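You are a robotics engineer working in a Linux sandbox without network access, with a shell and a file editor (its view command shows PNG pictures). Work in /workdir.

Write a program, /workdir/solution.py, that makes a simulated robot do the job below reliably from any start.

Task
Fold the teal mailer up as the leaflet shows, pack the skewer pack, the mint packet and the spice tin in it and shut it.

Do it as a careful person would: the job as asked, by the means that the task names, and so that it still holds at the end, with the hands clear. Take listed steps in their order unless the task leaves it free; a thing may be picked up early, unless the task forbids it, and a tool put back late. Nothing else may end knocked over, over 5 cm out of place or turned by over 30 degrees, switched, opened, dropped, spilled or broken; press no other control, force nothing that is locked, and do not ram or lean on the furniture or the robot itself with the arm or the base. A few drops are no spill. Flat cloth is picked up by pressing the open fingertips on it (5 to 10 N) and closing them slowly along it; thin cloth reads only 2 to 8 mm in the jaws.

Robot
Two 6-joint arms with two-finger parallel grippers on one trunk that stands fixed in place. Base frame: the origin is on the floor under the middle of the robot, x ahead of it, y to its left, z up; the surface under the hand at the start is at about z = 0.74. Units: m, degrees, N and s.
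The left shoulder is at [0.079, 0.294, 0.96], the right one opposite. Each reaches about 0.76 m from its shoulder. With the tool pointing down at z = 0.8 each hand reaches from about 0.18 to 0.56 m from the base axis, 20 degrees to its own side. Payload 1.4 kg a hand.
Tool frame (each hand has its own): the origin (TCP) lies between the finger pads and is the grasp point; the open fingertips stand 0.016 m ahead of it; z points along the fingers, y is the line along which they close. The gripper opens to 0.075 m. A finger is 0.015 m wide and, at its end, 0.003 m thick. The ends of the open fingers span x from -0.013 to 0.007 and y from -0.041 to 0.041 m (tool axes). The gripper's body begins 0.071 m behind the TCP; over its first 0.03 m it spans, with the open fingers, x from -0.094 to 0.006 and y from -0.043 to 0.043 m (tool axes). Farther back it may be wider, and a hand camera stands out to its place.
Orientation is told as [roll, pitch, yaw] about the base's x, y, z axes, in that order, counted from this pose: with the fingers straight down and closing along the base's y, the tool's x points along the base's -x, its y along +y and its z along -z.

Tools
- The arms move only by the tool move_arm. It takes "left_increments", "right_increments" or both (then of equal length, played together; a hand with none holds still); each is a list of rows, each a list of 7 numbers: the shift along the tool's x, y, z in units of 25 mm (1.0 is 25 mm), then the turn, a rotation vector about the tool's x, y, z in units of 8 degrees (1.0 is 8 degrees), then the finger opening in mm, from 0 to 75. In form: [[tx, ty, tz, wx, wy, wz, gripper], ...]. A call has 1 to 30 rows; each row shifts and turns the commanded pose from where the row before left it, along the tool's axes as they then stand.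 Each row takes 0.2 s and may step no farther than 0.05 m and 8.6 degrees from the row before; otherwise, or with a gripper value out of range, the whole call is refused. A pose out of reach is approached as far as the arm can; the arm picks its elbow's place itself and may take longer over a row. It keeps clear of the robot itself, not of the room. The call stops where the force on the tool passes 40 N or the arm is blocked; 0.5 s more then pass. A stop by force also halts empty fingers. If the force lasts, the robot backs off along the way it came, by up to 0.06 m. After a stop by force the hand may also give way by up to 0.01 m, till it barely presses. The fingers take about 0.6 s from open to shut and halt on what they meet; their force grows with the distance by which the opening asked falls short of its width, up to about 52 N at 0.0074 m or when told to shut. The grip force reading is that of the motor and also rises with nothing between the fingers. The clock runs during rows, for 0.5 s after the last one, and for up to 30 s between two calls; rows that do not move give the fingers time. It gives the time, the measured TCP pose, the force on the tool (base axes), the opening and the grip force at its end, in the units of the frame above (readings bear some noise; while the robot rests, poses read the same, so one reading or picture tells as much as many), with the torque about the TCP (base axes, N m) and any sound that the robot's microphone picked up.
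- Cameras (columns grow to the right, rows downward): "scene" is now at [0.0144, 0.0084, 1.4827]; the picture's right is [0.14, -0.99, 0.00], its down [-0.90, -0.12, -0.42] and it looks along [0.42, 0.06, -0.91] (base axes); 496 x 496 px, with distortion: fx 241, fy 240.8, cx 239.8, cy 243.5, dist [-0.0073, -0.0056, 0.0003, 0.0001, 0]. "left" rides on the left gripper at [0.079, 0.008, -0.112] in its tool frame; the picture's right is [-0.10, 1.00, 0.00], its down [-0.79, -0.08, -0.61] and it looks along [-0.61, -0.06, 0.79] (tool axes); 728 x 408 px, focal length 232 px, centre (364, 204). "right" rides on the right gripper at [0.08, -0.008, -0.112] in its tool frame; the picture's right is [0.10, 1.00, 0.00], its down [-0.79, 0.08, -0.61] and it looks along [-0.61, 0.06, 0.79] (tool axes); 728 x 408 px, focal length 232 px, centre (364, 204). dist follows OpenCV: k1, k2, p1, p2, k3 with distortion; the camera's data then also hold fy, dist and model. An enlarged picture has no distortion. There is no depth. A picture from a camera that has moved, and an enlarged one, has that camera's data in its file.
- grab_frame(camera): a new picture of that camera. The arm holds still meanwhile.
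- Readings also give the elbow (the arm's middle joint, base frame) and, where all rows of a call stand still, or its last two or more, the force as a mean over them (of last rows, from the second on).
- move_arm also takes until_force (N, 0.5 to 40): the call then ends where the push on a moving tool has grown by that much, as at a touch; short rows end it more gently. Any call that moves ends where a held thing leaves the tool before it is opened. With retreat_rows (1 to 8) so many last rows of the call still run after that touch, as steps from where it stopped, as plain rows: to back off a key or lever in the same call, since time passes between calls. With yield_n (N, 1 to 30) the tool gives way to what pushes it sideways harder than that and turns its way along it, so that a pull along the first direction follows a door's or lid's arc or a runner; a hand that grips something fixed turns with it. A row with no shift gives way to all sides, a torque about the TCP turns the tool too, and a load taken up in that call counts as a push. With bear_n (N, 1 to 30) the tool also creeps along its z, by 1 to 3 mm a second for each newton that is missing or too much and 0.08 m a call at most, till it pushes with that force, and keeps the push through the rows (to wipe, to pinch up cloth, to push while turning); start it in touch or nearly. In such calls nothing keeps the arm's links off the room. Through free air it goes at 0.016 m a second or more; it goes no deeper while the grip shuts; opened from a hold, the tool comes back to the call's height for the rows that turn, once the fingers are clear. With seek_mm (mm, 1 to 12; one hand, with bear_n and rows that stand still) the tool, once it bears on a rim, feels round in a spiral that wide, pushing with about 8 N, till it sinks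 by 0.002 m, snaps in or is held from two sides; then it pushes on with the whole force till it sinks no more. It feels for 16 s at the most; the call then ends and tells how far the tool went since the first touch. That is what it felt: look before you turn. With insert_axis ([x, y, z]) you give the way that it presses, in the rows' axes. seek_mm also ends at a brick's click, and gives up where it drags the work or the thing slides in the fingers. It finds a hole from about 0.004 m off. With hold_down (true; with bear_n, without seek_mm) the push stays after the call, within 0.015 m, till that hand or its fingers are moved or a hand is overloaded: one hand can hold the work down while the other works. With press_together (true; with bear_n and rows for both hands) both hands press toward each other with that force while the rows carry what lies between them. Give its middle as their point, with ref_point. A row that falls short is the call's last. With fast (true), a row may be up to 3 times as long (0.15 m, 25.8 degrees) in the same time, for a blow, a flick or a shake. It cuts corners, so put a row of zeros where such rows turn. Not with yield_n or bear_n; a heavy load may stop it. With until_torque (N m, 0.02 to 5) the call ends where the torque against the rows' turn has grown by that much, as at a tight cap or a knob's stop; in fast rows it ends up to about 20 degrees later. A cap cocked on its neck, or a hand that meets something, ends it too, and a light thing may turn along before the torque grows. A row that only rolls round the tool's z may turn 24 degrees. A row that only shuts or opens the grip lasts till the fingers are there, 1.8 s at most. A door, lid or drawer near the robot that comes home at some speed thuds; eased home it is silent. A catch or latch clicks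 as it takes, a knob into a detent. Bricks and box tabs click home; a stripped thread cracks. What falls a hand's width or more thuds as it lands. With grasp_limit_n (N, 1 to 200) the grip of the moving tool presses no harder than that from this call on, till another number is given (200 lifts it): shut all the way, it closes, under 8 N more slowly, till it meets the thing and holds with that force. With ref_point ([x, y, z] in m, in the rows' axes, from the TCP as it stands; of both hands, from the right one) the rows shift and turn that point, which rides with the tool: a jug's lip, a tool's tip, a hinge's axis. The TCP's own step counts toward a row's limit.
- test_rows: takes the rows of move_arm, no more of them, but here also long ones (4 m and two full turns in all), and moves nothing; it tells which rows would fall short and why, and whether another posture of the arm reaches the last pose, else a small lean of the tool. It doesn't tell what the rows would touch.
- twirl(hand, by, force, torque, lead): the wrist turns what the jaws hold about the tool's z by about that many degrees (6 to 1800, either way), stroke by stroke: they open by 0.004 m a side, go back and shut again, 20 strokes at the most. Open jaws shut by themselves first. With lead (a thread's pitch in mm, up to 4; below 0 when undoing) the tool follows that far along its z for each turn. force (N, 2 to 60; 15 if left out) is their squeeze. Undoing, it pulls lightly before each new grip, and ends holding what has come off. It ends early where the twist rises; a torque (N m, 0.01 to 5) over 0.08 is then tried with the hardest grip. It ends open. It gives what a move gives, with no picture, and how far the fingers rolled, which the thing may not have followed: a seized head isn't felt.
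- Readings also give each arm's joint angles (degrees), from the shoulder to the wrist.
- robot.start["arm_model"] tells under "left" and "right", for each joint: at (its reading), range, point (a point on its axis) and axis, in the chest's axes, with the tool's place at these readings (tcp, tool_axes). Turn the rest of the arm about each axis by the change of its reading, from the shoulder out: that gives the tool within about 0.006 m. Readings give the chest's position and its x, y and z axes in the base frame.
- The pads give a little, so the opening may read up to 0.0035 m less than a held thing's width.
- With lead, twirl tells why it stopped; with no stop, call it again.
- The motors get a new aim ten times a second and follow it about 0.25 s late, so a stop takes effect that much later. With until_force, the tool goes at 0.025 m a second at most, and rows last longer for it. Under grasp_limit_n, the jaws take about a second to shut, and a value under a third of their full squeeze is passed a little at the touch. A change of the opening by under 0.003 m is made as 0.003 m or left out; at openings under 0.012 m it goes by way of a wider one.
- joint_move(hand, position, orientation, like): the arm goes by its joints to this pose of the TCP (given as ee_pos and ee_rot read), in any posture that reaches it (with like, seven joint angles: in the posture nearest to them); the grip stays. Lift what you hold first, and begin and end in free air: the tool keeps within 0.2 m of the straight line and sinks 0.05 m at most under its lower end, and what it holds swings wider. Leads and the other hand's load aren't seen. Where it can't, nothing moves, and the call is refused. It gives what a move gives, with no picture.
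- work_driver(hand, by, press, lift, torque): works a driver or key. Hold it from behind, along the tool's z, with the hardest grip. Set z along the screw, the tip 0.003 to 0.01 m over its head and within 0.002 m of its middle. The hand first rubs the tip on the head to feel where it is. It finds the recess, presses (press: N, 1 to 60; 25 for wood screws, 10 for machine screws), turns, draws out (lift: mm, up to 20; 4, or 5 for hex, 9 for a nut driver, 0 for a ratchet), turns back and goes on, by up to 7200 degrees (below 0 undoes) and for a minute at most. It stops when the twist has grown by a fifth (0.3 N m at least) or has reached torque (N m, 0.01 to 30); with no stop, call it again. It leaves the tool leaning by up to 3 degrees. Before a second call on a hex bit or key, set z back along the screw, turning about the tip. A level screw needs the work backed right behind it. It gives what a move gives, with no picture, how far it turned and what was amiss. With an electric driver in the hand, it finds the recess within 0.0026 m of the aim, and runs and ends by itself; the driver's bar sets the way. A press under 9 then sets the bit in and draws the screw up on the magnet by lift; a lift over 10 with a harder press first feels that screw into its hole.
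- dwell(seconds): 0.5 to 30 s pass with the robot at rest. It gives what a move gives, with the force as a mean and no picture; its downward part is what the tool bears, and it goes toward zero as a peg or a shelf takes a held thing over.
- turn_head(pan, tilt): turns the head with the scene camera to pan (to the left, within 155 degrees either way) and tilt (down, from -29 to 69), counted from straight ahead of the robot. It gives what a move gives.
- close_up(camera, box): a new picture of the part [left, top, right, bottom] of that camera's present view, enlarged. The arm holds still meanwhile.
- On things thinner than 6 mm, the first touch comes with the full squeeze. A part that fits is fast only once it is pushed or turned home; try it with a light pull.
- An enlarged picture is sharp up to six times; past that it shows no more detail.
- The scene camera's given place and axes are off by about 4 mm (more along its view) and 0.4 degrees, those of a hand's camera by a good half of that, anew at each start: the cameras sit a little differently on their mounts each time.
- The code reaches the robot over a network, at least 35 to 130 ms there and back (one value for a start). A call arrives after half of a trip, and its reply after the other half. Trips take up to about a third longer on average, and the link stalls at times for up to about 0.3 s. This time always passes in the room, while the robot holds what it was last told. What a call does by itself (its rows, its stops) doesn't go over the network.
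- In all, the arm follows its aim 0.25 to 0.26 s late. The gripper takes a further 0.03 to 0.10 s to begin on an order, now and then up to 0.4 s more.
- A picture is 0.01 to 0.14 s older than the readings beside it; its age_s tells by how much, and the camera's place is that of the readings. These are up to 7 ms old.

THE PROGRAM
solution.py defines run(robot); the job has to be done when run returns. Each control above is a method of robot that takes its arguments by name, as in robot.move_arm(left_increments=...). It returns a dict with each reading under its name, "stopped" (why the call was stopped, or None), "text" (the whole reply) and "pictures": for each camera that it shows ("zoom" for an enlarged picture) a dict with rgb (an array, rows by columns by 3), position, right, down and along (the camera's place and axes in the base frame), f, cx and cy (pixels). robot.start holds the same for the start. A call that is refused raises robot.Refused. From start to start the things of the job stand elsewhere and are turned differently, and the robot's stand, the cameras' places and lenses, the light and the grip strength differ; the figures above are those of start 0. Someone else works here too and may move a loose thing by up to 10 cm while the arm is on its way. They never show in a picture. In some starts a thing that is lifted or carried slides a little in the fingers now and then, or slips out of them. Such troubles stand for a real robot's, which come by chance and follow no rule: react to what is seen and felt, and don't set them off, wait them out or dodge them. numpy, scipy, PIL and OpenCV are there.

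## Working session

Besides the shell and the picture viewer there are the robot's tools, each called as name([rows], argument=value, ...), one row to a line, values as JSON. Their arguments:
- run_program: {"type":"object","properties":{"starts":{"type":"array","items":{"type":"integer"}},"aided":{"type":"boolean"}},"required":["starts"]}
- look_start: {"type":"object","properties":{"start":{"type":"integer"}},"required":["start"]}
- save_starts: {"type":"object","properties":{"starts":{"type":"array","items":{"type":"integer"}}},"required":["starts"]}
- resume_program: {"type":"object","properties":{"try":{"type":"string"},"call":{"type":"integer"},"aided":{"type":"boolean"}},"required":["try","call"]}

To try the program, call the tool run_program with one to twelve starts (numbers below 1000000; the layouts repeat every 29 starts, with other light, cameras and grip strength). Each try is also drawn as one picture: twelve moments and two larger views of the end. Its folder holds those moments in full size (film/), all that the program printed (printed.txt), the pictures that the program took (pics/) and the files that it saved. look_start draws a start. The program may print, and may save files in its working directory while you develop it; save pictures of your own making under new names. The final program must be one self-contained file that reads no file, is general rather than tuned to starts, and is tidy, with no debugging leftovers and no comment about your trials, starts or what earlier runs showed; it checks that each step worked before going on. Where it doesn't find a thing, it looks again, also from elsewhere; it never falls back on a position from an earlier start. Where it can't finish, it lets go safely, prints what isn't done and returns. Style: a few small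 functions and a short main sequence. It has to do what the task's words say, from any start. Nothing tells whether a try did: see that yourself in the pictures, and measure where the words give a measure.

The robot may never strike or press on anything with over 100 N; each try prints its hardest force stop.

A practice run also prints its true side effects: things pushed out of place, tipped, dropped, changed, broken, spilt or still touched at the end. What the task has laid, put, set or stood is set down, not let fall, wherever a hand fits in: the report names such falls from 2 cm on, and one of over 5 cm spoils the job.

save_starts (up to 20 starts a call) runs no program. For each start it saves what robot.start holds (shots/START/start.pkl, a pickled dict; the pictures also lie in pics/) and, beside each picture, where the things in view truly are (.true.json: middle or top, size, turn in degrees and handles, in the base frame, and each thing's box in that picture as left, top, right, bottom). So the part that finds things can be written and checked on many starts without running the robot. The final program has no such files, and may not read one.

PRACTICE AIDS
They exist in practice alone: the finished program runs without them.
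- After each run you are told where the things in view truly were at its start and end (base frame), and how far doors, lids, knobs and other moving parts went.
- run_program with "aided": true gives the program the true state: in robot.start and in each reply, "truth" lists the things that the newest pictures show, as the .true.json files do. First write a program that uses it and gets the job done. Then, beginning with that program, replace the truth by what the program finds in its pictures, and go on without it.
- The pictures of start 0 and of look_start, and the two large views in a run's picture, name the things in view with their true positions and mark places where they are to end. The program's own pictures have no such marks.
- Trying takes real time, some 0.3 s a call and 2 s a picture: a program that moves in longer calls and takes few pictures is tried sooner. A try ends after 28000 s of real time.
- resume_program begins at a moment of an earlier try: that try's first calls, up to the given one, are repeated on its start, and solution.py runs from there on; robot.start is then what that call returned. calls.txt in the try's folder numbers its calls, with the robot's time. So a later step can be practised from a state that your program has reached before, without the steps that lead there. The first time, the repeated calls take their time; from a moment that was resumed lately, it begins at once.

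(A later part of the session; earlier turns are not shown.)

run_program(starts=[0,3,6,8,9,13,14,16,23,24], aided=true)

```text
start 0: the program ran to its end; ended at 1788 s after 1165 calls; force stops 0; side effects: none; picture: runs/083_start0/film.png
truly, at the start (base frame, m): teal mailer middle [0.424, 0.016, 0.741], turned -90.0 degrees; skewer pack middle [0.3, -0.295, 0.748], turned -112.0 degrees; teal mailer inside top [0.428, 0.016, 0.743], turned -90.0 degrees; mint packet middle [0.284, 0.262, 0.748], turned -157.0 degrees; spice tin middle [0.228, 0.411, 0.748], turned -64.0 degrees; teal mailer left front ear middle [0.329, 0.144, 0.741], turned to -0.0 degrees (shut 90.0, open 0.0); teal mailer front wall middle [0.327, 0.017, 0.741], turned to 0.0 degrees (shut 90.0, open 0.0); teal mailer right front ear middle [0.327, -0.111, 0.741], turned to -0.0 degrees (shut 90.0, open 0.0); teal mailer left wall top middle [0.425, 0.194, 0.741], turned to 0.0 degrees (shut 90.0, open 0.0); teal mailer left inner wall middle [0.425, 0.232, 0.741], turned to 0.0 degrees (shut 90.0, open 0.0); teal mailer left outer wall middle [0.425, 0.155, 0.741], turned to 0.0 degrees (shut 90.0, open 0.0); teal mailer right outer wall middle [0.423, -0.123, 0.741], turned to 0.0 degrees (shut 90.0, open 0.0); teal mailer right wall top middle [0.423, -0.162, 0.741], turned to 0.0 degrees (shut 90.0, open 0.0); teal mailer left back ear middle [0.52, 0.143, 0.741], turned to 0.0 degrees (shut 90.0, open 0.0); teal mailer right inner wall middle [0.422, -0.2, 0.741], turned to 0.0 degrees (shut 90.0, open 0.0); teal mailer right back ear middle [0.519, -0.112, 0.741], turned to 0.0 degrees (shut 90.0, open 0.0)
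truly, at the end (base frame, m): teal mailer middle [0.416, 0.001, 0.741], turned -95.0 degrees; skewer pack middle [0.412, -0.003, 0.751], turned -103.0 degrees; teal mailer inside top [0.42, 0.001, 0.743], turned -95.0 degrees; linen caddy middle [0.405, 0.785, 0.76], turned -90.0 degrees
truly, parts that move: teal mailer left front ear turns from 90 (shut) to 0 (open) degrees: -0 at the start, -10.2 to 157.9 on the way, 89.6 at the end; teal mailer front wall turns from 90 (shut) to 0 (open) degrees: 0 at the start, 0 to 141.2 on the way, 89.3 at the end; teal mailer right front ear turns from 90 (shut) to 0 (open) degrees: -0 at the start, -10.2 to 159.9 on the way, 89.6 at the end; teal mailer left wall top turns from 90 (shut) to 0 (open) degrees: 0 at the start, 0 to 88.4 on the way, 81.5 at the end; teal mailer left inner wall turns from 90 (shut) to 0 (open) degrees: 0 at the start, 0 to 109.4 on the way, 97.8 at the end; teal mailer left outer wall turns from 90 (shut) to 0 (open) degrees: 0 at the start, 0 to 91.2 on the way, 89.7 at the end; teal mailer right outer wall turns from 90 (shut) to 0 (open) degrees: 0 at the start, 0 to 90.4 on the way, 89.7 at the end; teal mailer right wall top turns from 90 (shut) to 0 (open) degrees: 0 at the start, -0.3 to 99.4 on the way, 82.2 at the end
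the mailer is not to be made out
the blank is out of reach
a pose is out of reach
the tuck flap has not stayed bent
a pose is out of reach
the tuck flap has not stayed bent
a pose is out of reach
the tuck flap has not stayed bent
a pose is out of reach
the tuck flap has not stayed bent
the lid is not down
the lid is not down
the lid is not down
the fingers missed the front wall
the lid is not down
the lid is not down
Not done: shut the lid

start 3: the program ran to its end; ended at 574 s after 407 calls; force stops 0; side effects: none; picture: runs/083_start3/film.png
truly, at the start (base frame, m): teal mailer middle [0.454, 0.123, 0.741], turned -147.0 degrees; skewer pack middle [0.453, -0.275, 0.748], turned 40.0 degrees; teal mailer inside top [0.456, 0.12, 0.743], turned -147.0 degrees; mint packet middle [0.371, 0.418, 0.748], turned -121.0 degrees; spice tin middle [0.523, 0.49, 0.748], turned 145.0 degrees; teal mailer right inner wall middle [0.273, 0.005, 0.741], turned to -0.0 degrees (shut 90.0, open 0.0); teal mailer right wall top middle [0.305, 0.026, 0.741], turned to -0.0 degrees (shut 90.0, open 0.0); teal mailer right outer wall middle [0.337, 0.047, 0.741], turned to -0.0 degrees (shut 90.0, open 0.0); teal mailer right back ear middle [0.4, -0.027, 0.741], turned to 0.0 degrees (shut 90.0, open 0.0); teal mailer right front ear middle [0.294, 0.133, 0.741], turned to -0.0 degrees (shut 90.0, open 0.0); teal mailer right lid wing middle [0.46, -0.103, 0.741], turned to 0.0 degrees (shut 90.0, open 0.0); teal mailer front wall middle [0.4, 0.204, 0.741], turned to 0.0 degrees (shut 90.0, open 0.0); teal mailer back wall middle [0.507, 0.042, 0.741], turned to -0.0 degrees (shut 90.0, open 0.0); teal mailer left front ear middle [0.508, 0.273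, 0.741], turned to -0.0 degrees (shut 90.0, open 0.0); teal mailer lid middle [0.559, -0.037, 0.741], turned to -0.0 degrees (shut 90.0, open 0.0); teal mailer left outer wall middle [0.57, 0.2, 0.741], turned to 0.0 degrees (shut 90.0, open 0.0)
truly, at the end (base frame, m): teal mailer middle [0.482, -0.197, 0.748], turned -166.0 degrees; skewer pack middle [0.48, -0.402, 0.748], turned 39.0 degrees; teal mailer inside top [0.483, -0.201, 0.749], turned -166.0 degrees; mint packet middle [0.371, 0.418, 0.748], turned -121.0 degrees; spice tin middle [0.448, 0.512, 0.748], turned 146.0 degrees; teal mailer right lid wing middle [0.414, -0.411, 0.765], turned to 0.9 degrees (shut 90.0, open 0.0); teal mailer right inner wall middle [0.273, -0.25, 0.748], turned to -0.6 degrees (shut 90.0, open 0.0); teal mailer right back ear middle [0.382, -0.32, 0.748], turned to 0.8 degrees (shut 90.0, open 0.0); teal mailer right wall top middle [0.31, -0.241, 0.748], turned to -0.5 degrees (shut 90.0, open 0.0); teal mailer right outer wall middle [0.348, -0.231, 0.748], turned to 0.4 degrees (shut 90.0, open 0.0); teal mailer tuck flap middle [0.551, -0.469, 0.78], turned to -0.2 degrees (shut 90.0, open 0.0); teal mailer right front ear middle [0.343, -0.168, 0.788], turned to -0.9 degrees (shut 90.0, open 0.0); teal mailer lid middle [0.529, -0.382, 0.765], turned to -0.9 degrees (shut 90.0, open 0.0)
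truly, parts that move: teal mailer right inner wall turns from 90 (shut) to 0 (open) degrees: -0 at the start, -0.6 to 0.2 on the way, -0.6 at the end; teal mailer right wall top turns from 90 (shut) to 0 (open) degrees: -0 at the start, -0.5 to 0.4 on the way, -0.5 at the end; teal mailer right outer wall turns from 90 (shut) to 0 (open) degrees: -0 at the start, -0.1 to 2 on the way, 0.4 at the end; teal mailer right back ear turns from 90 (shut) to 0 (open) degrees: 0 at the start, 0 to 1.3 on the way, 0.8 at the end; teal mailer right front ear turns from 90 (shut) to 0 (open) degrees: -0 at the start, -6.7 to -0 on the way, -0.9 at the end; teal mailer right lid wing turns from 90 (shut) to 0 (open) degrees: 0 at the start, 0 to 1.4 on the way, 0.9 at the end; teal mailer front wall turns from 90 (shut) to 0 (open) degrees: 0 at the start, 0 to 139.5 on the way, 82.7 at the end; teal mailer back wall turns from 90 (shut) to 0 (open) degrees: -0 at the start, -0 to 40.3 on the way, 16.1 at the end
the mailer is not to be made out
the skewer pack is not to be found
the skewer pack is not to be found
the back wall does not stand
the skewer pack is not to be found
the back wall does not stand
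the skewer pack is not to be found
the back wall does not stand
the skewer pack is not to be found
the back wall does not stand
the skewer pack is not to be found
the back wall does not stand
Not done: fold the back wall, centre the mailer, fold the left ears, fold the right ears, square the walls up, lock the left wall, lock the right wall, pack the skewer pack, pack the mint packet, pack the spice tin, fold the tuck flap, fold the left wing, fold the right wing, shut the lid

start 6: the program ran to its end; ended at 1253 s after 929 calls; force stops 0; side effects: none; picture: runs/083_start6/film.png
truly, at the start (base frame, m): teal mailer middle [0.46, -0.041, 0.741], turned 80.0 degrees; skewer pack middle [0.382, -0.5, 0.748], turned -1.0 degrees; teal mailer inside top [0.456, -0.041, 0.743], turned 80.0 degrees; mint packet middle [0.421, 0.279, 0.748], turned -42.0 degrees; spice tin middle [0.278, 0.358, 0.748], turned 36.0 degrees; teal mailer left back ear middle [0.343, -0.149, 0.741], turned to 0.0 degrees (shut 90.0, open 0.0); teal mailer right back ear middle [0.389, 0.102, 0.741], turned to 0.0 degrees (shut 90.0, open 0.0); teal mailer left outer wall middle [0.435, -0.178, 0.741], turned to 0.0 degrees (shut 90.0, open 0.0); teal mailer left wall top middle [0.428, -0.216, 0.741], turned to 0.0 degrees (shut 90.0, open 0.0); teal mailer right lid wing middle [0.292, 0.11, 0.741], turned to 0.0 degrees (shut 90.0, open 0.0); teal mailer left inner wall middle [0.421, -0.254, 0.741], turned to 0.0 degrees (shut 90.0, open 0.0); teal mailer left lid wing middle [0.249, -0.123, 0.741], turned to 0.0 degrees (shut 90.0, open 0.0); teal mailer back wall middle [0.365, -0.024, 0.741], turned to -0.0 degrees (shut 90.0, open 0.0); teal mailer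 right wall top middle [0.492, 0.134, 0.741], turned to 0.0 degrees (shut 90.0, open 0.0); teal mailer right inner wall middle [0.499, 0.171, 0.741], turned to 0.0 degrees (shut 90.0, open 0.0); teal mailer right outer wall middle [0.485, 0.095, 0.741], turned to 0.0 degrees (shut 90.0, open 0.0)
truly, at the end (base frame, m): teal mailer middle [0.419, 0.006, 0.741], turned -93.0 degrees; skewer pack middle [0.418, 0.002, 0.751], turned 79.0 degrees; teal mailer inside top [0.423, 0.006, 0.743], turned -93.0 degrees; mint packet middle [0.417, 0.014, 0.767], turned -84.0 degrees; spice tin middle [0.296, 0.429, 0.748], turned 36.0 degrees; linen caddy middle [0.455, 0.785, 0.76], turned -90.0 degrees
truly, parts that move: teal mailer left back ear turns from 90 (shut) to 0 (open) degrees: 0 at the start, -13.7 to 153.3 on the way, 89.6 at the end; teal mailer right back ear turns from 90 (shut) to 0 (open) degrees: 0 at the start, -13.7 to 152.9 on the way, 89.6 at the end; teal mailer left outer wall turns from 90 (shut) to 0 (open) degrees: 0 at the start, -0.1 to 91 on the way, 89.7 at the end; teal mailer left wall top turns from 90 (shut) to 0 (open) degrees: 0 at the start, 0 to 82.8 on the way, 82.5 at the end; teal mailer right lid wing turns from 90 (shut) to 0 (open) degrees: 0 at the start, 0 to 0.9 on the way, 0.4 at the end; teal mailer left inner wall turns from 90 (shut) to 0 (open) degrees: 0 at the start, 0 to 112.1 on the way, 96.8 at the end; teal mailer left lid wing turns from 90 (shut) to 0 (open) degrees: 0 at the start, 0 to 28.8 on the way, 11.4 at the end; teal mailer back wall turns from 90 (shut) to 0 (open) degrees: -0 at the start, -0.1 to 142.6 on the way, 89.4 at the end
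the mailer is not to be made out
the fingers missed the front wall
the arm stopped: left hand out of reach, approached as far as the arm can
the spice tin is not in the mailer
the arm stopped: left hand out of reach, approached as far as the arm can
the spice tin is not in the mailer
the arm stopped: left hand out of reach, approached as far as the arm can
the spice tin is not in the mailer
the arm stopped: left hand out of reach, approached as far as the arm can
the spice tin is not in the mailer
the arm stopped: left hand out of reach, approached as far as the arm can
the spice tin is not in the mailer
Not done: pack the spice tin, fold the tuck flap, fold the left wing, fold the right wing, shut the lid

start 8: the program ran to its end; ended at 655 s after 444 calls; force stops 0; side effects: none; picture: runs/083_start8/film.png
truly, at the start (base frame, m): teal mailer middle [0.453, -0.005, 0.741], turned 149.0 degrees; skewer pack middle [0.468, -0.474, 0.748], turned -124.0 degrees; teal mailer inside top [0.451, -0.009, 0.743], turned 149.0 degrees; mint packet middle [0.613, 0.247, 0.748], turned 177.0 degrees; spice tin middle [0.495, 0.312, 0.748], turned -79.0 degrees; teal mailer lid middle [0.353, -0.169, 0.741], turned to -0.0 degrees (shut 90.0, open 0.0); teal mailer tuck flap middle [0.305, -0.248, 0.741], turned to -0.0 degrees (shut 90.0, open 0.0); teal mailer back wall middle [0.402, -0.088, 0.741], turned to -0.0 degrees (shut 90.0, open 0.0); teal mailer left lid wing middle [0.454, -0.231, 0.741], turned to 0.0 degrees (shut 90.0, open 0.0); teal mailer right wall top middle [0.302, 0.088, 0.741], turned to -0.0 degrees (shut 90.0, open 0.0); teal mailer right lid wing middle [0.251, -0.108, 0.741], turned to 0.0 degrees (shut 90.0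, open 0.0); teal mailer right inner wall middle [0.269, 0.108, 0.741], turned to -0.0 degrees (shut 90.0, open 0.0); teal mailer right outer wall middle [0.335, 0.067, 0.741], turned to -0.0 degrees (shut 90.0, open 0.0); teal mailer right front ear middle [0.394, 0.143, 0.741], turned to -0.0 degrees (shut 90.0, open 0.0); teal mailer left back ear middle [0.512, -0.153, 0.741], turned to 0.0 degrees (shut 90.0, open 0.0); teal mailer right back ear middle [0.294, -0.02, 0.741], turned to 0.0 degrees (shut 90.0, open 0.0)
truly, at the end (base frame, m): teal mailer middle [0.455, -0.213, 0.755], turned -167.0 degrees; skewer pack middle [0.468, -0.474, 0.748], turned -124.0 degrees; teal mailer inside top [0.456, -0.217, 0.755], turned -167.0 degrees; mint packet middle [0.467, 0.489, 0.748], turned -176.0 degrees; spice tin middle [0.373, 0.398, 0.748], turned -71.0 degrees; teal mailer right lid wing middle [0.381, -0.425, 0.758], turned to 0.2 degrees (shut 90.0, open 0.0); teal mailer right inner wall middle [0.244, -0.261, 0.754], turned to -0.6 degrees (shut 90.0, open 0.0); teal mailer right back ear middle [0.351, -0.333, 0.746], turned to 0.3 degrees (shut 90.0, open 0.0); teal mailer right wall top middle [0.282, -0.252, 0.755], turned to -0.4 degrees (shut 90.0, open 0.0); teal mailer right outer wall middle [0.319, -0.244, 0.755], turned to 0.0 degrees (shut 90.0, open 0.0); teal mailer right front ear middle [0.318, -0.186, 0.802], turned to -0.9 degrees (shut 90.0, open 0.0); teal mailer tuck flap middle [0.517, -0.488, 0.768], turned to 0.1 degrees (shut 90.0, open 0.0); teal mailer lid middle [0.497, -0.399, 0.758], turned to -0.3 degrees (shut 90.0, open 0.0)
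truly, parts that move: teal mailer lid turns from 90 (shut) to 0 (open) degrees: -0 at the start, -0.3 to 0.6 on the way, -0.3 at the end; teal mailer tuck flap turns from 90 (shut) to 0 (open) degrees: -0 at the start, -0 to 0.2 on the way, 0.1 at the end; teal mailer back wall turns from 90 (shut) to 0 (open) degrees: -0 at the start, -0 to 45.5 on the way, 19.4 at the end; teal mailer left lid wing turns from 90 (shut) to 0 (open) degrees: 0 at the start, 0 to 1 on the way, 1 at the end; teal mailer right wall top turns from 90 (shut) to 0 (open) degrees: -0 at the start, -0.4 to 0.3 on the way, -0.4 at the end; teal mailer right lid wing turns from 90 (shut) to 0 (open) degrees: 0 at the start, 0 to 0.3 on the way, 0.2 at the end; teal mailer right inner wall turns from 90 (shut) to 0 (open) degrees: -0 at the start, -0.6 to 0.1 on the way, -0.6 at the end; teal mailer right outer wall turns from 90 (shut) to 0 (open) degrees: -0 at the start, -0 to 2.2 on the way, 0 at the end
the mailer is not to be made out
the skewer pack is not to be found
the skewer pack is not to be found
the back wall does not stand
the skewer pack is not to be found
the back wall does not stand
the skewer pack is not to be found
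the back wall does not stand
the skewer pack is not to be found
the back wall does not stand
the skewer pack is not to be found
the back wall does not stand
Not done: fold the back wall, centre the mailer, fold the left ears, fold the right ears, square the walls up, lock the left wall, lock the right wall, pack the skewer pack, pack the mint packet, pack the spice tin, fold the tuck flap, fold the left wing, fold the right wing, shut the lid

start 9: the program ran to its end; ended at 1995 s after 1341 calls; force stops 0; side effects: kit leaflet on the floor; picture: runs/083_start9/film.png
truly, at the start (base frame, m): teal mailer middle [0.476, 0.097, 0.741], turned -56.0 degrees; skewer pack middle [0.321, -0.259, 0.748], turned -145.0 degrees; teal mailer inside top [0.479, 0.099, 0.743], turned -56.0 degrees; mint packet middle [0.425, 0.354, 0.748], turned 98.0 degrees; spice tin middle [0.381, 0.456, 0.748], turned 173.0 degrees; teal mailer left inner wall middle [0.354, 0.275, 0.741], turned to 0.0 degrees (shut 90.0, open 0.0); teal mailer left wall top middle [0.376, 0.244, 0.741], turned to 0.0 degrees (shut 90.0, open 0.0); teal mailer left outer wall middle [0.398, 0.212, 0.741], turned to 0.0 degrees (shut 90.0, open 0.0); teal mailer left front ear middle [0.325, 0.148, 0.741], turned to -0.0 degrees (shut 90.0, open 0.0); teal mailer left back ear middle [0.483, 0.256, 0.741], turned to 0.0 degrees (shut 90.0, open 0.0); teal mailer front wall middle [0.396, 0.042, 0.741], turned to 0.0 degrees (shut 90.0, open 0.0); teal mailer right front ear middle [0.468, -0.063, 0.741], turned to 0.0 degrees (shut 90.0, open 0.0); teal mailer back wall middle [0.556, 0.151, 0.741], turned to 0.0 degrees (shut 90.0, open 0.0); teal mailer left lid wing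 middle [0.568, 0.303, 0.741], turned to 0.0 degrees (shut 90.0, open 0.0); teal mailer right outer wall middle [0.554, -0.018, 0.741], turned to 0.0 degrees (shut 90.0, open 0.0); teal mailer lid middle [0.635, 0.205, 0.741], turned to 0.0 degrees (shut 90.0, open 0.0)
truly, at the end (base frame, m): teal mailer middle [0.44, -0.003, 0.741], turned -78.0 degrees; skewer pack middle [0.427, -0.009, 0.751], turned -87.0 degrees; teal mailer inside top [0.444, -0.002, 0.743], turned -78.0 degrees
truly, parts that move: teal mailer left inner wall turns from 90 (shut) to 0 (open) degrees: 0 at the start, 0 to 119.3 on the way, 99.7 at the end; teal mailer left wall top turns from 90 (shut) to 0 (open) degrees: 0 at the start, -0.1 to 82.3 on the way, 79.2 at the end; teal mailer left outer wall turns from 90 (shut) to 0 (open) degrees: 0 at the start, 0 to 91.4 on the way, 89.7 at the end; teal mailer left front ear turns from 90 (shut) to 0 (open) degrees: -0 at the start, -10.9 to 158.7 on the way, 89.6 at the end; teal mailer left back ear turns from 90 (shut) to 0 (open) degrees: 0 at the start, -18.5 to 157.4 on the way, 89.6 at the end; teal mailer front wall turns from 90 (shut) to 0 (open) degrees: 0 at the start, -0.1 to 141.5 on the way, 89.3 at the end; teal mailer right front ear turns from 90 (shut) to 0 (open) degrees: 0 at the start, -10.9 to 156.2 on the way, 89.6 at the end; teal mailer back wall turns from 90 (shut) to 0 (open) degrees: 0 at the start, -0.1 to 144.4 on the way, 90.7 at the end
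the mailer is not to be made out
the mailer is not to be made out
the blank is out of reach
the fingers missed the spice tin
the spice tin is not in the mailer
the lid is not down
the lid is not down
the lid is not down
the lid is not down
the fingers missed the front wall
the lid is not down
Not done: shut the lid

start 13: the program ran to its end; ended at 1394 s after 960 calls; force stops 0; side effects: kit leaflet on the floor; picture: runs/083_start13/film.png
truly, at the start (base frame, m): teal mailer middle [0.302, -0.024, 0.741], turned -89.0 degrees; skewer pack middle [0.345, -0.396, 0.748], turned -73.0 degrees; teal mailer inside top [0.306, -0.024, 0.743], turned -89.0 degrees; mint packet middle [0.34, 0.386, 0.748], turned -125.0 degrees; spice tin middle [0.46, 0.239, 0.748], turned 15.0 degrees; teal mailer right back ear middle [0.4, -0.15, 0.741], turned to 0.0 degrees (shut 90.0, open 0.0); teal mailer left inner wall middle [0.298, 0.192, 0.741], turned to 0.0 degrees (shut 90.0, open 0.0); teal mailer right outer wall middle [0.305, -0.163, 0.741], turned to 0.0 degrees (shut 90.0, open 0.0); teal mailer left wall top middle [0.299, 0.154, 0.741], turned to 0.0 degrees (shut 90.0, open 0.0); teal mailer right wall top middle [0.305, -0.202, 0.741], turned to 0.0 degrees (shut 90.0, open 0.0); teal mailer left outer wall middle [0.3, 0.115, 0.741], turned to 0.0 degrees (shut 90.0, open 0.0); teal mailer right inner wall middle [0.306, -0.24, 0.741], turned to 0.0 degrees (shut 90.0, open 0.0); teal mailer left back ear middle [0.395, 0.105, 0.741], turned to 0.0 degrees (shut 90.0, open 0.0); teal mailer right lid wing middle [0.497, -0.139, 0.741], turned to 0.0 degrees (shut 90.0, open 0.0); teal mailer back wall middle [0.399, -0.022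, 0.741], turned to -0.0 degrees (shut 90.0, open 0.0); teal mailer right front ear middle [0.209, -0.153, 0.741], turned to -0.0 degrees (shut 90.0, open 0.0)
truly, at the end (base frame, m): teal mailer middle [0.411, 0.002, 0.741], turned -92.0 degrees; skewer pack middle [0.408, -0.004, 0.751], turned 79.0 degrees; teal mailer inside top [0.415, 0.002, 0.743], turned -92.0 degrees; mint packet middle [0.409, 0.007, 0.767], turned 96.0 degrees; spice tin middle [0.407, 0.002, 0.783], turned -84.0 degrees
truly, parts that move: teal mailer right back ear turns from 90 (shut) to 0 (open) degrees: 0 at the start, -13.3 to 155.1 on the way, 89.6 at the end; teal mailer left inner wall turns from 90 (shut) to 0 (open) degrees: 0 at the start, 0 to 112.7 on the way, 94.8 at the end; teal mailer right outer wall turns from 90 (shut) to 0 (open) degrees: 0 at the start, -0.2 to 90.4 on the way, 89.7 at the end; teal mailer left wall top turns from 90 (shut) to 0 (open) degrees: 0 at the start, 0 to 85 on the way, 84.6 at the end; teal mailer right wall top turns from 90 (shut) to 0 (open) degrees: 0 at the start, -0.2 to 90.9 on the way, 80.5 at the end; teal mailer left outer wall turns from 90 (shut) to 0 (open) degrees: 0 at the start, -0.1 to 91.3 on the way, 89.6 at the end; teal mailer right inner wall turns from 90 (shut) to 0 (open) degrees: 0 at the start, -0.2 to 109.4 on the way, 98.8 at the end; teal mailer left back ear turns from 90 (shut) to 0 (open) degrees: 0 at the start, -13.3 to 153.7 on the way, 89.6 at the end
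the mailer is not to be made out
the fingers missed the front wall
a pose is out of reach
the tuck flap has not stayed bent
a pose is out of reach
the tuck flap has not stayed bent
a pose is out of reach
the tuck flap has not stayed bent
a pose is out of reach
the tuck flap has not stayed bent
a pose is out of reach
the tuck flap has not stayed bent
Not done: fold the tuck flap, fold the left wing, fold the right wing, shut the lid

start 14: the program ran to its end; ended at 790 s after 503 calls; force stops 0; side effects: none; picture: runs/083_start14/film.png
truly, at the start (base frame, m): teal mailer middle [0.544, 0.289, 0.741], turned 144.0 degrees; skewer pack middle [0.434, -0.202, 0.748], turned 96.0 degrees; teal mailer inside top [0.541, 0.286, 0.743], turned 144.0 degrees; mint packet middle [0.662, 0.565, 0.748], turned 73.0 degrees; spice tin middle [0.466, 0.577, 0.748], turned -54.0 degrees; teal mailer tuck flap middle [0.375, 0.06, 0.741], turned to -0.0 degrees (shut 90.0, open 0.0); teal mailer right lid wing middle [0.334, 0.204, 0.741], turned to 0.0 degrees (shut 90.0, open 0.0); teal mailer lid middle [0.43, 0.134, 0.741], turned to -0.0 degrees (shut 90.0, open 0.0); teal mailer right back ear middle [0.384, 0.288, 0.741], turned to 0.0 degrees (shut 90.0, open 0.0); teal mailer right inner wall middle [0.37, 0.417, 0.741], turned to 0.0 degrees (shut 90.0, open 0.0); teal mailer right wall top middle [0.401, 0.395, 0.741], turned to 0.0 degrees (shut 90.0, open 0.0); teal mailer left lid wing middle [0.525, 0.064, 0.741], turned to 0.0 degrees (shut 90.0, open 0.0); teal mailer right outer wall middle [0.432, 0.372, 0.741], turned to 0.0 degrees (shut 90.0, open 0.0); teal mailer back wall middle [0.486, 0.211, 0.741], turned to -0.0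 degrees (shut 90.0, open 0.0); teal mailer right front ear middle [0.498, 0.442, 0.741], turned to -0.0 degrees (shut 90.0, open 0.0); teal mailer left back ear middle [0.59, 0.136, 0.741], turned to 0.0 degrees (shut 90.0, open 0.0)
truly, at the end (base frame, m): teal mailer middle [0.468, -0.215, 0.743], turned -169.0 degrees; skewer pack middle [0.454, -0.402, 0.748], turned 94.0 degrees; teal mailer inside top [0.469, -0.219, 0.744], turned -169.0 degrees; mint packet middle [0.478, 0.414, 0.748], turned 72.0 degrees; spice tin middle [0.434, 0.54, 0.748], turned -53.0 degrees; teal mailer right lid wing middle [0.388, -0.419, 0.79], turned to 0.1 degrees (shut 90.0, open 0.0); teal mailer right back ear middle [0.361, -0.332, 0.756], turned to 0.1 degrees (shut 90.0, open 0.0); teal mailer right inner wall middle [0.256, -0.258, 0.741], turned to -0.0 degrees (shut 90.0, open 0.0); teal mailer right wall top middle [0.294, -0.25, 0.742], turned to -0.3 degrees (shut 90.0, open 0.0); teal mailer tuck flap middle [0.521, -0.48, 0.821], turned to 0.2 degrees (shut 90.0, open 0.0); teal mailer right outer wall middle [0.332, -0.243, 0.743], turned to -1.4 degrees (shut 90.0, open 0.0); teal mailer lid middle [0.504, -0.396, 0.789], turned to -0.4 degrees (shut 90.0, open 0.0); teal mailer right front ear middle [0.33, -0.176, 0.777], turned to -0.9 degrees (shut 90.0, open 0.0)
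truly, parts that move: teal mailer tuck flap turns from 90 (shut) to 0 (open) degrees: -0 at the start, -0 to 0.2 on the way, 0.2 at the end; teal mailer right lid wing turns from 90 (shut) to 0 (open) degrees: 0 at the start, 0 to 0.2 on the way, 0.1 at the end; teal mailer lid turns from 90 (shut) to 0 (open) degrees: -0 at the start, -0.4 to 0.5 on the way, -0.4 at the end; teal mailer right back ear turns from 90 (shut) to 0 (open) degrees: 0 at the start, 0 to 0.1 on the way, 0.1 at the end; teal mailer right inner wall turns from 90 (shut) to 0 (open) degrees: 0 at the start, 0 to 0.1 on the way, -0 at the end; teal mailer right wall top turns from 90 (shut) to 0 (open) degrees: 0 at the start, -0.3 to 0 on the way, -0.3 at the end; teal mailer left lid wing turns from 90 (shut) to 0 (open) degrees: 0 at the start, 0 to 0.9 on the way, 0.9 at the end; teal mailer right outer wall turns from 90 (shut) to 0 (open) degrees: 0 at the start, -1.4 to 2.5 on the way, -1.4 at the end
the mailer is not to be made out
the skewer pack is not to be found
the skewer pack is not to be found
the back wall does not stand
the skewer pack is not to be found
the back wall does not stand
the skewer pack is not to be found
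the back wall does not stand
the skewer pack is not to be found
the back wall does not stand
the skewer pack is not to be found
the back wall does not stand
Not done: fold the back wall, centre the mailer, fold the left ears, fold the right ears, square the walls up, lock the left wall, lock the right wall, pack the skewer pack, pack the mint packet, pack the spice tin, fold the tuck flap, fold the left wing, fold the right wing, shut the lid

start 16: the program ran to its end; ended at 546 s after 401 calls; force stops 0; side effects: none; picture: runs/083_start16/film.png
truly, at the start (base frame, m): teal mailer middle [0.472, -0.024, 0.741], turned 42.0 degrees; skewer pack middle [0.516, -0.322, 0.748], turned -108.0 degrees; teal mailer inside top [0.469, -0.021, 0.743], turned 42.0 degrees; mint packet middle [0.367, 0.411, 0.748], turned 164.0 degrees; spice tin middle [0.514, 0.338, 0.748], turned -128.0 degrees; teal mailer lid middle [0.342, 0.119, 0.741], turned to -0.0 degrees (shut 90.0, open 0.0); teal mailer right lid wing middle [0.429, 0.199, 0.741], turned to 0.0 degrees (shut 90.0, open 0.0); teal mailer tuck flap middle [0.28, 0.186, 0.741], turned to -0.0 degrees (shut 90.0, open 0.0); teal mailer back wall middle [0.406, 0.048, 0.741], turned to -0.0 degrees (shut 90.0, open 0.0); teal mailer right back ear middle [0.501, 0.133, 0.741], turned to 0.0 degrees (shut 90.0, open 0.0); teal mailer left lid wing middle [0.254, 0.039, 0.741], turned to 0.0 degrees (shut 90.0, open 0.0); teal mailer left back ear middle [0.313, -0.039, 0.741], turned to 0.0 degrees (shut 90.0, open 0.0); teal mailer right outer wall middle [0.574, 0.07, 0.741], turned to 0.0 degrees (shut 90.0, open 0.0); teal mailer right wall top middle [0.603, 0.097, 0.741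], turned to 0.0 degrees (shut 90.0, open 0.0); teal mailer right inner wall middle [0.631, 0.122, 0.741], turned to 0.0 degrees (shut 90.0, open 0.0); teal mailer left outer wall middle [0.369, -0.117, 0.741], turned to 0.0 degrees (shut 90.0, open 0.0)
truly, at the end (base frame, m): teal mailer middle [0.467, 0.04, 0.759], turned -64.0 degrees; skewer pack middle [0.472, -0.43, 0.748], turned -110.0 degrees; teal mailer inside top [0.471, 0.042, 0.759], turned -64.0 degrees; mint packet middle [0.364, 0.57, 0.748], turned 164.0 degrees; spice tin middle [0.482, 0.525, 0.748], turned -126.0 degrees; teal mailer left inner wall middle [0.371, 0.234, 0.759], turned to 0.0 degrees (shut 90.0, open 0.0)
truly, parts that move: teal mailer lid turns from 90 (shut) to 0 (open) degrees: -0 at the start, -0 to 0.4 on the way, 0.3 at the end; teal mailer right lid wing turns from 90 (shut) to 0 (open) degrees: 0 at the start, 0 to 0.1 on the way, 0.1 at the end; teal mailer tuck flap turns from 90 (shut) to 0 (open) degrees: -0 at the start, -0 to 0.1 on the way, 0.1 at the end; teal mailer back wall turns from 90 (shut) to 0 (open) degrees: -0 at the start, -0.1 to 39.4 on the way, 21.7 at the end; teal mailer right back ear turns from 90 (shut) to 0 (open) degrees: 0 at the start, 0 to 0.1 on the way, 0.1 at the end; teal mailer left lid wing turns from 90 (shut) to 0 (open) degrees: 0 at the start, 0 to 0.2 on the way, 0.1 at the end; teal mailer left back ear turns from 90 (shut) to 0 (open) degrees: 0 at the start, 0 to 0.1 on the way, 0.1 at the end; teal mailer right outer wall turns from 90 (shut) to 0 (open) degrees: 0 at the start, -0.2 to 1.8 on the way, -0.2 at the end
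a pose is out of reach
the front wall does not stand
the blank is out of reach
the front wall does not stand
the blank is out of reach
the front wall does not stand
the blank is out of reach
the front wall does not stand
the blank is out of reach
the front wall does not stand
Not done: fold the front wall, fold the back wall, centre the mailer, fold the left ears, fold the right ears, square the walls up, lock the left wall, lock the right wall, pack the skewer pack, pack the mint packet, pack the spice tin, fold the tuck flap, fold the left wing, fold the right wing, shut the lid

start 23: the program ran to its end; ended at 1638 s after 1070 calls; force stops 0; side effects: kit leaflet on the floor; picture: runs/083_start23/film.png
truly, at the start (base frame, m): teal mailer middle [0.488, 0.293, 0.741], turned 179.0 degrees; skewer pack middle [0.474, -0.168, 0.748], turned 47.0 degrees; teal mailer inside top [0.488, 0.289, 0.743], turned 179.0 degrees; mint packet middle [0.507, 0.525, 0.748], turned 98.0 degrees; spice tin middle [0.307, 0.529, 0.748], turned -102.0 degrees; teal mailer right front ear middle [0.362, 0.391, 0.741], turned to -0.0 degrees (shut 90.0, open 0.0); teal mailer right lid wing middle [0.366, 0.102, 0.741], turned to 0.0 degrees (shut 90.0, open 0.0); teal mailer right wall top middle [0.31, 0.296, 0.741], turned to 0.0 degrees (shut 90.0, open 0.0); teal mailer right inner wall middle [0.272, 0.297, 0.741], turned to 0.0 degrees (shut 90.0, open 0.0); teal mailer right outer wall middle [0.349, 0.295, 0.741], turned to -0.0 degrees (shut 90.0, open 0.0); teal mailer right back ear middle [0.358, 0.199, 0.741], turned to 0.0 degrees (shut 90.0, open 0.0); teal mailer tuck flap middle [0.483, 0.009, 0.741], turned to -0.0 degrees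 (shut 90.0, open 0.0); teal mailer front wall middle [0.49, 0.389, 0.741], turned to 0.0 degrees (shut 90.0, open 0.0); teal mailer lid middle [0.484, 0.1, 0.741], turned to -0.0 degrees (shut 90.0, open 0.0); teal mailer back wall middle [0.486, 0.196, 0.741], turned to -0.0 degrees (shut 90.0, open 0.0); teal mailer left front ear middle [0.617, 0.386, 0.741], turned to -0.0 degrees (shut 90.0, open 0.0)
truly, at the end (base frame, m): teal mailer middle [0.406, 0.013, 0.741], turned -88.0 degrees; skewer pack middle [0.405, 0.01, 0.751], turned 83.0 degrees; teal mailer inside top [0.41, 0.013, 0.743], turned -88.0 degrees
truly, parts that move: teal mailer right front ear turns from 90 (shut) to 0 (open) degrees: -0 at the start, -11.4 to 157.3 on the way, 89.6 at the end; teal mailer right lid wing turns from 90 (shut) to 0 (open) degrees: 0 at the start, -0.8 to 156.8 on the way, 91.1 at the end; teal mailer right wall top turns from 90 (shut) to 0 (open) degrees: 0 at the start, 0 to 99.6 on the way, 83 at the end; teal mailer right inner wall turns from 90 (shut) to 0 (open) degrees: 0 at the start, -0.1 to 106.2 on the way, 96.4 at the end; teal mailer right outer wall turns from 90 (shut) to 0 (open) degrees: -0 at the start, -1 to 90.4 on the way, 89.7 at the end; teal mailer right back ear turns from 90 (shut) to 0 (open) degrees: 0 at the start, -13.9 to 160.4 on the way, 89.6 at the end; teal mailer tuck flap turns from 90 (shut) to 0 (open) degrees: -0 at the start, -0.2 to 117.8 on the way, 88.1 at the end; teal mailer front wall turns from 90 (shut) to 0 (open) degrees: 0 at the start, 0 to 141.7 on the way, 89.5 at the end
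the mailer is not to be made out
the blank is out of reach
the lid is not down
the lid is not down
the lid is not down
the lid is not down
the lid is not down
Not done: shut the lid

start 24: the program ran to its end; ended at 759 s after 487 calls; force stops 0; side effects: none; picture: runs/083_start24/film.png
truly, at the start (base frame, m): teal mailer middle [0.553, -0.102, 0.741], turned 64.0 degrees; skewer pack middle [0.492, -0.446, 0.748], turned 2.0 degrees; teal mailer inside top [0.55, -0.1, 0.743], turned 64.0 degrees; mint packet middle [0.609, 0.277, 0.748], turned 82.0 degrees; spice tin middle [0.461, 0.35, 0.748], turned -156.0 degrees; teal mailer tuck flap middle [0.297, 0.021, 0.741], turned to -0.0 degrees (shut 90.0, open 0.0); teal mailer right lid wing middle [0.431, 0.089, 0.741], turned to 0.0 degrees (shut 90.0, open 0.0); teal mailer lid middle [0.38, -0.019, 0.741], turned to -0.0 degrees (shut 90.0, open 0.0); teal mailer right back ear middle [0.522, 0.055, 0.741], turned to 0.0 degrees (shut 90.0, open 0.0); teal mailer back wall middle [0.466, -0.06, 0.741], turned to -0.0 degrees (shut 90.0, open 0.0); teal mailer left lid wing middle [0.328, -0.125, 0.741], turned to 0.0 degrees (shut 90.0, open 0.0); teal mailer left inner wall middle [0.46, -0.297, 0.741], turned to 0.0 degrees (shut 90.0, open 0.0); teal mailer left back ear middle [0.412, -0.175, 0.741], turned to 0.0 degrees (shut 90.0, open 0.0); teal mailer right outer wall middle [0.614, 0.024, 0.741], turned to 0.0 degrees (shut 90.0, open 0.0); teal mailer right wall top middle [0.63, 0.059, 0.741], turned to 0.0 degrees (shut 90.0, open 0.0); teal mailer right inner wall middle [0.647, 0.093, 0.741], turned to 0.0 degrees (shut 90.0, open 0.0)
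truly, at the end (base frame, m): teal mailer middle [0.474, -0.219, 0.755], turned -166.0 degrees; teal mailer inside top [0.475, -0.223, 0.756], turned -166.0 degrees; mint packet middle [0.412, 0.473, 0.748], turned 89.0 degrees; spice tin middle [0.499, 0.387, 0.748], turned -149.0 degrees; teal mailer right lid wing middle [0.406, -0.433, 0.758], turned to 1.0 degrees (shut 90.0, open 0.0); teal mailer right inner wall middle [0.265, -0.272, 0.755], turned to -0.4 degrees (shut 90.0, open 0.0); teal mailer right back ear middle [0.374, -0.342, 0.746], turned to 0.0 degrees (shut 90.0, open 0.0); teal mailer right wall top middle [0.302, -0.263, 0.755], turned to -0.6 degrees (shut 90.0, open 0.0); teal mailer right outer wall middle [0.34, -0.253, 0.755], turned to 0.0 degrees (shut 90.0, open 0.0); teal mailer right front ear middle [0.337, -0.196, 0.803], turned to -1.0 degrees (shut 90.0, open 0.0); teal mailer tuck flap middle [0.544, -0.491, 0.768], turned to 0.0 degrees (shut 90.0, open 0.0); teal mailer lid middle [0.521, -0.403, 0.757], turned to -0.2 degrees (shut 90.0, open 0.0)
truly, parts that move: teal mailer tuck flap turns from 90 (shut) to 0 (open) degrees: -0 at the start, -0 to 0.1 on the way, 0 at the end; teal mailer right lid wing turns from 90 (shut) to 0 (open) degrees: 0 at the start, 0 to 1 on the way, 1 at the end; teal mailer lid turns from 90 (shut) to 0 (open) degrees: -0 at the start, -0.2 to 0.4 on the way, -0.2 at the end; teal mailer right back ear turns from 90 (shut) to 0 (open) degrees: 0 at the start, 0 to 0.2 on the way, 0 at the end; teal mailer back wall turns from 90 (shut) to 0 (open) degrees: -0 at the start, -0 to 46 on the way, 19.8 at the end; teal mailer left lid wing turns from 90 (shut) to 0 (open) degrees: 0 at the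 start, 0 to 1.1 on the way, 1.1 at the end; teal mailer left inner wall turns from 90 (shut) to 0 (open) degrees: 0 at the start, 0 to 0 on the way, -0 at the end; teal mailer left back ear turns from 90 (shut) to 0 (open) degrees: 0 at the start, 0 to 0.7 on the way, 0.7 at the end
the mailer is not to be made out
the skewer pack is not to be found
the skewer pack is not to be found
the back wall does not stand
the skewer pack is not to be found
the back wall does not stand
the skewer pack is not to be found
the back wall does not stand
the skewer pack is not to be found
the back wall does not stand
the skewer pack is not to be found
the back wall does not stand
Not done: fold the back wall, centre the mailer, fold the left ears, fold the right ears, square the walls up, lock the left wall, lock the right wall, pack the skewer pack, pack the mint packet, pack the spice tin, fold the tuck flap, fold the left wing, fold the right wing, shut the lid
```

```bash
cd /workdir; for s in 3 0 9; do echo == $s; grep -A400 "STEP 3" runs/083_start$s/log.txt | grep -m8 "LOOK\|TROUBLE\|STEP" | cut -c1-230; done; grep -A200 "STEP 3" runs/083_start3/log.txt | grep -B7 -m1 "LOOK check\|LOOK <" | cut -c1-200
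```

```text
== 3
191 STEP 3 fold the front wall
204 LOOK hold:1088<fold_front_wall:1131 [437.6  13.1   0.4] d-6,-4,0  | 
240 LOOK raise_front_edge:1124<fold_front_wall:1133 [439.8  13.    0.6] d-6,-3,0 base=11 back=11 | 
280 LOOK check_front_wall:1161 [ 484.6 -236.2  -62.6] d1,-41,10 base=10(25) front=63(118) back=20(17) lFE=0(-4) lO=0(3) | front=118 lFE=-4 x=484 y=-195
341 LOOK check_front_wall:1161 [ 476.8 -200.6  -75.8] d-5,-4,0 base=6 front=83 back=15 | 
341 STEP 4 fold the back wall
380 LOOK check_back_wall:1204 [ 476.5 -200.6  -75.8] d-6,-4,0 base=6 front=83 back=16 | 
TROUBLE the back wall does not stand check_back_wall:1205
== 0
173 STEP 3 fold the front wall
187 LOOK hold:1088<fold_front_wall:1131 [429.3  13.2  -0.5] d5,-2,-1  | 
225 LOOK raise_front_edge:1124<fold_front_wall:1133 [433.5  12.9  -0.3] d7,-1,0 base=10 back=10 | 
266 LOOK check_front_wall:1161 [ 471.4 -217.7  -62.1] d9,-33,9 base=20(30) front=40(113) back=20 lFE=0(-3) | lFE=-3
302 LOOK bring:1044<make_room:1061 [ 461.9 -173.5  -73.6] d6,2,-1 base=15 front=55(84) back=15 | 
324 LOOK bring:1051<make_room:1061 [ 461.9 -173.5  -73.6] d6,2,-1 base=15 front=55(84) back=15 | 
TROUBLE the blank is out of reach longest_stroke:1012<shove:1018
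338 LOOK check_front_wall:1161 [ 461.6 -173.5  -73.6] d6,1,-1 base=14 front=84 back=15 | 
== 9
192 STEP 3 fold the front wall
206 LOOK hold:1088<fold_front_wall:1131 [409.9  56.5   4.3] d-4,3,0  | 
244 LOOK raise_front_edge:1124<fold_front_wall:1133 [412.3  56.6   4.5] d-4,3,0 base=10 back=9 | 
284 LOOK check_front_wall:1161 [ 464.  -179.3  -58.3] d6,-31,10 base=13(28) front=71(116) back=20 lFE=0(-4) lO=0(3) | front=116 lFE=-4 x=458 y=-148
320 LOOK bring:1044<make_room:1061 [ 448.8 -138.4  -70.2] d-2,4,1 base=9 front=84 back=16 | 
342 LOOK bring:1051<make_room:1061 [ 449.  -138.7  -70.2] d-2,4,1 base=15 front=84 back=16 | 
379 LOOK bring:1044<make_room:1061 [411.   57.7   4.2] d-5,3,0 base=15 front=84 back=15 | 
379 LOOK bring:1051<make_room:1061 [411.   57.6   4.2] d-5,3,0 base=15 front=84 back=15 | 
  261 follow:310<fold_front_wall:1153 R p-3,-43,15 e18,7,-5 w2 F-17,3,9 | front=139 lFE=-4 rFE=-4 x=493 yaw=-7
  271 wait:342<fold_front_wall:1154 | lFE=-7 rFE=-7
  273 follow:310<fold_front_wall:1155 R p-61,-57,37 e-8,-7,-9 w2 F7,1,-2 | front=98 lO=2 rFE=-1 x=443 y=3 yaw=1 base=4
  274 ease:281<let_go:296 R p-54,-53,44 e0,-3,-2 w2 F5,0,-2 | front=92 x=452 y=7 base=8
  276 let_go:297<fold_front_wall:1156 R p-53,-53,45 e0,-3,-1 w40 F1,-1,-4 | front=84 lFE=-1 lO=0 base=10
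  277 let_go:298<fold_front_wall:1156 R p-45,-95,85 e2,-1,-2 w40 F-1,1,-4 | base=13
  280 stand_by:812<fold_front_wall:1157 L p-36,215,146 e4,0,6 w0 F7,1,0 R p-29,-210,154 e11,5,14 w3 F6,1,0 | front=116 lO=2 x=486 y=-193 yaw=-72 base=25
280 LOOK check_front_wall:1161 [ 484.6 -236.2  -62.6] d1,-41,10 base=10(25) front=63(118) back=20(17) lFE=0(-4) lO=0(3) | front=118 lFE=-4 x=484 y=-195
```

```bash
cd /workdir && echo "== 16"; grep -A200 "STEP 3" runs/083_start16/log.txt | grep -B22 -m1 "TROUBLE" | cut -c1-170; echo "== 6"; grep -A200 "STEP 13" runs/083_start6/log.txt | grep -B7 -m1 "TROUBLE" | cut -c1-200;  echo "== 6 haul"; grep -B7 -m1 "TROUBLE the fingers missed the front" runs/083_start6/log.txt | cut -c1-200; echo "== 13 haul"; grep -B7 -m1 "TROUBLE the fingers missed the front" runs/083_start13/log.txt | cut -c1-200
```

```text
== 16
  336 raise_front_edge:1117<fold_front_wall:1133 L p105,1,0 e-3,1,-5 w0 F0,1,19 R p-114,-68,4 e3,2,0 w31 F-14,-10,4 |
  338 follow:310<raise_front_edge:1118 R p-109,-72,28 e6,-2,-2 w31 F-1,8,-3 | front=2 back=5 x=441 y=126 base=5
  341 follow:310<raise_front_edge:1118 R p-105,-72,57 e4,-2,-5 w31 F-1,7,-2 | front=6 back=12 x=443 base=12
  344 follow:310<raise_front_edge:1118 R p-99,-73,80 e-2,-3,-12 w31 F-5,1,-3 | front=8 back=18 base=18
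  346 follow:310<raise_front_edge:1118 R p-89,-74,99 e-9,-4,-18 w31 F-11,-6,0 | back=24 x=447 base=24
  349 follow:310<raise_front_edge:1118 R p-69,-74,130 e-11,-4,-10 w30 F-12,-10,3 | back=35 x=453 y=128 base=35
  350 follow:310<raise_front_edge:1118 R p-60,-75,140 e-10,-5,-5 w30 F-13,-12,2 | back=39 x=455 base=39
  357 wait:342<raise_front_edge:1120 |
  358 raise_front_edge:1121<fold_front_wall:1133 L p109,0,1 e1,0,-4 w0 F-1,1,17 |
  360 follow:310<raise_front_edge:1122 R p-111,-72,46 e-2,-2,0 w30 F0,-2,4 | front=0 back=11 x=443 y=126 base=11
  361 raise_front_edge:1123<fold_front_wall:1133 R p-126,-83,77 e3,7,1 w30 F3,8,-2 |
361 LOOK raise_front_edge:1124<fold_front_wall:1133 [449.4 124.1  11.6] d6,-2,0 base=10 back=10 | 
  364 fold_front_wall:1145 R p-108,-58,77 e-1,-8,-10 w75 F-1,1,4 |
  365 reach:253<fold_front_wall:1146 R p-104,-53,33 e-2,-3,-5 w75 F-4,-2,2 |
  366 reach:263<fold_front_wall:1146 R p-99,-49,39 e2,1,2 w75 F0,2,-3 |
  367 reach:263<fold_front_wall:1146 R p-100,-48,40 e2,2,2 w75 F-2,1,-5 |
  368 reach:263<fold_front_wall:1146 R p-102,-51,37 e0,-1,-1 w75 F-2,1,-6 |
  370 fold_front_wall:1147 R p-80,-49,28 e0,1,1 w75 F-6,-3,4 |
  371 fold_front_wall:1149 R p-69,-46,56 e14,4,14 w3 F4,2,-4 | front=39 back=17 lO=2 rO=2 base=17
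  373 pinch:288<fold_front_wall:1150 R p-69,-47,56 e14,3,14 w3 F6,4,0 |
  374 ease:281<fold_front_wall:1151 L p107,-2,5 e3,-2,0 w0 F-6,1,4 |
  376 fold_front_wall:1152 L p80,202,127 e6,2,2 w0 F0,0,-5 | front=43 x=441 y=122 base=14
TROUBLE a pose is out of reach solve:212<follow:306
== 6
  1078 reach:263<take:1400 L p-139,415,26 e2,-1,-1 w75 F3,2,-3 |
  1079 reach:263<take:1400 L p-141,417,28 e0,1,1 w75 F4,2,-5 |
  1080 reach:263<take:1400 L p-142,415,26 e-1,-1,-1 w75 F-1,0,4 |
  1080 reach:263<take:1400 L p-141,417,28 e0,1,1 w75 F5,2,-4 |
  1082 reach:253<take:1401 L p-141,416,18 e0,0,13 w75 F1,1,5 |
  1082 relax:375<reach:253 |
  1083 relax:375<reach:253 |
TROUBLE the arm stopped: left hand out of reach, approached as far as the arm can reach:253<take:1401
== 6 haul
  440 reach:263<haul:1030 R p-11,-10,90 e0,1,3 w40 F1,1,-5 |
  441 reach:263<haul:1030 R p-9,-11,90 e2,0,2 w40 F-7,3,1 |
  441 reach:263<haul:1030 R p-9,-11,88 e2,0,0 w40 F-8,1,2 |
  443 reach:253<haul:1031 R p-24,-1,71 e2,-1,1 w40 F-2,-2,4 |
  444 reach:263<haul:1031 R p-25,2,70 e1,2,0 w40 F0,-1,3 |
  444 reach:263<haul:1031 R p-27,0,69 e-1,0,-1 w40 F-8,0,2 |
  446 pinch:288<haul:1032 R p-26,-1,69 e0,-1,0 w0 F-8,0,2 |
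TROUBLE the fingers missed the front wall pinch:289<haul:1032
== 13 haul
  338 reach:263<haul:1030 R p-22,-12,64 e-1,-1,-1 w40 F-4,2,1 |
  339 reach:263<haul:1030 R p-22,-13,64 e-1,-2,-1 w40 F-5,2,1 |
  340 reach:253<haul:1031 R p-33,2,46 e1,2,1 w40 F-2,-2,4 |
  341 reach:263<haul:1031 R p-32,5,47 e2,5,2 w40 F0,-3,4 |
  342 reach:263<haul:1031 R p-34,-1,45 e0,-1,0 w40 F0,-1,3 |
  342 reach:263<haul:1031 R p-34,-1,45 e0,-1,0 w40 F1,-2,4 |
  344 pinch:288<haul:1032 R p-33,0,45 e1,0,0 w0 F0,-2,3 |
TROUBLE the fingers missed the front wall pinch:289<haul:1032
```

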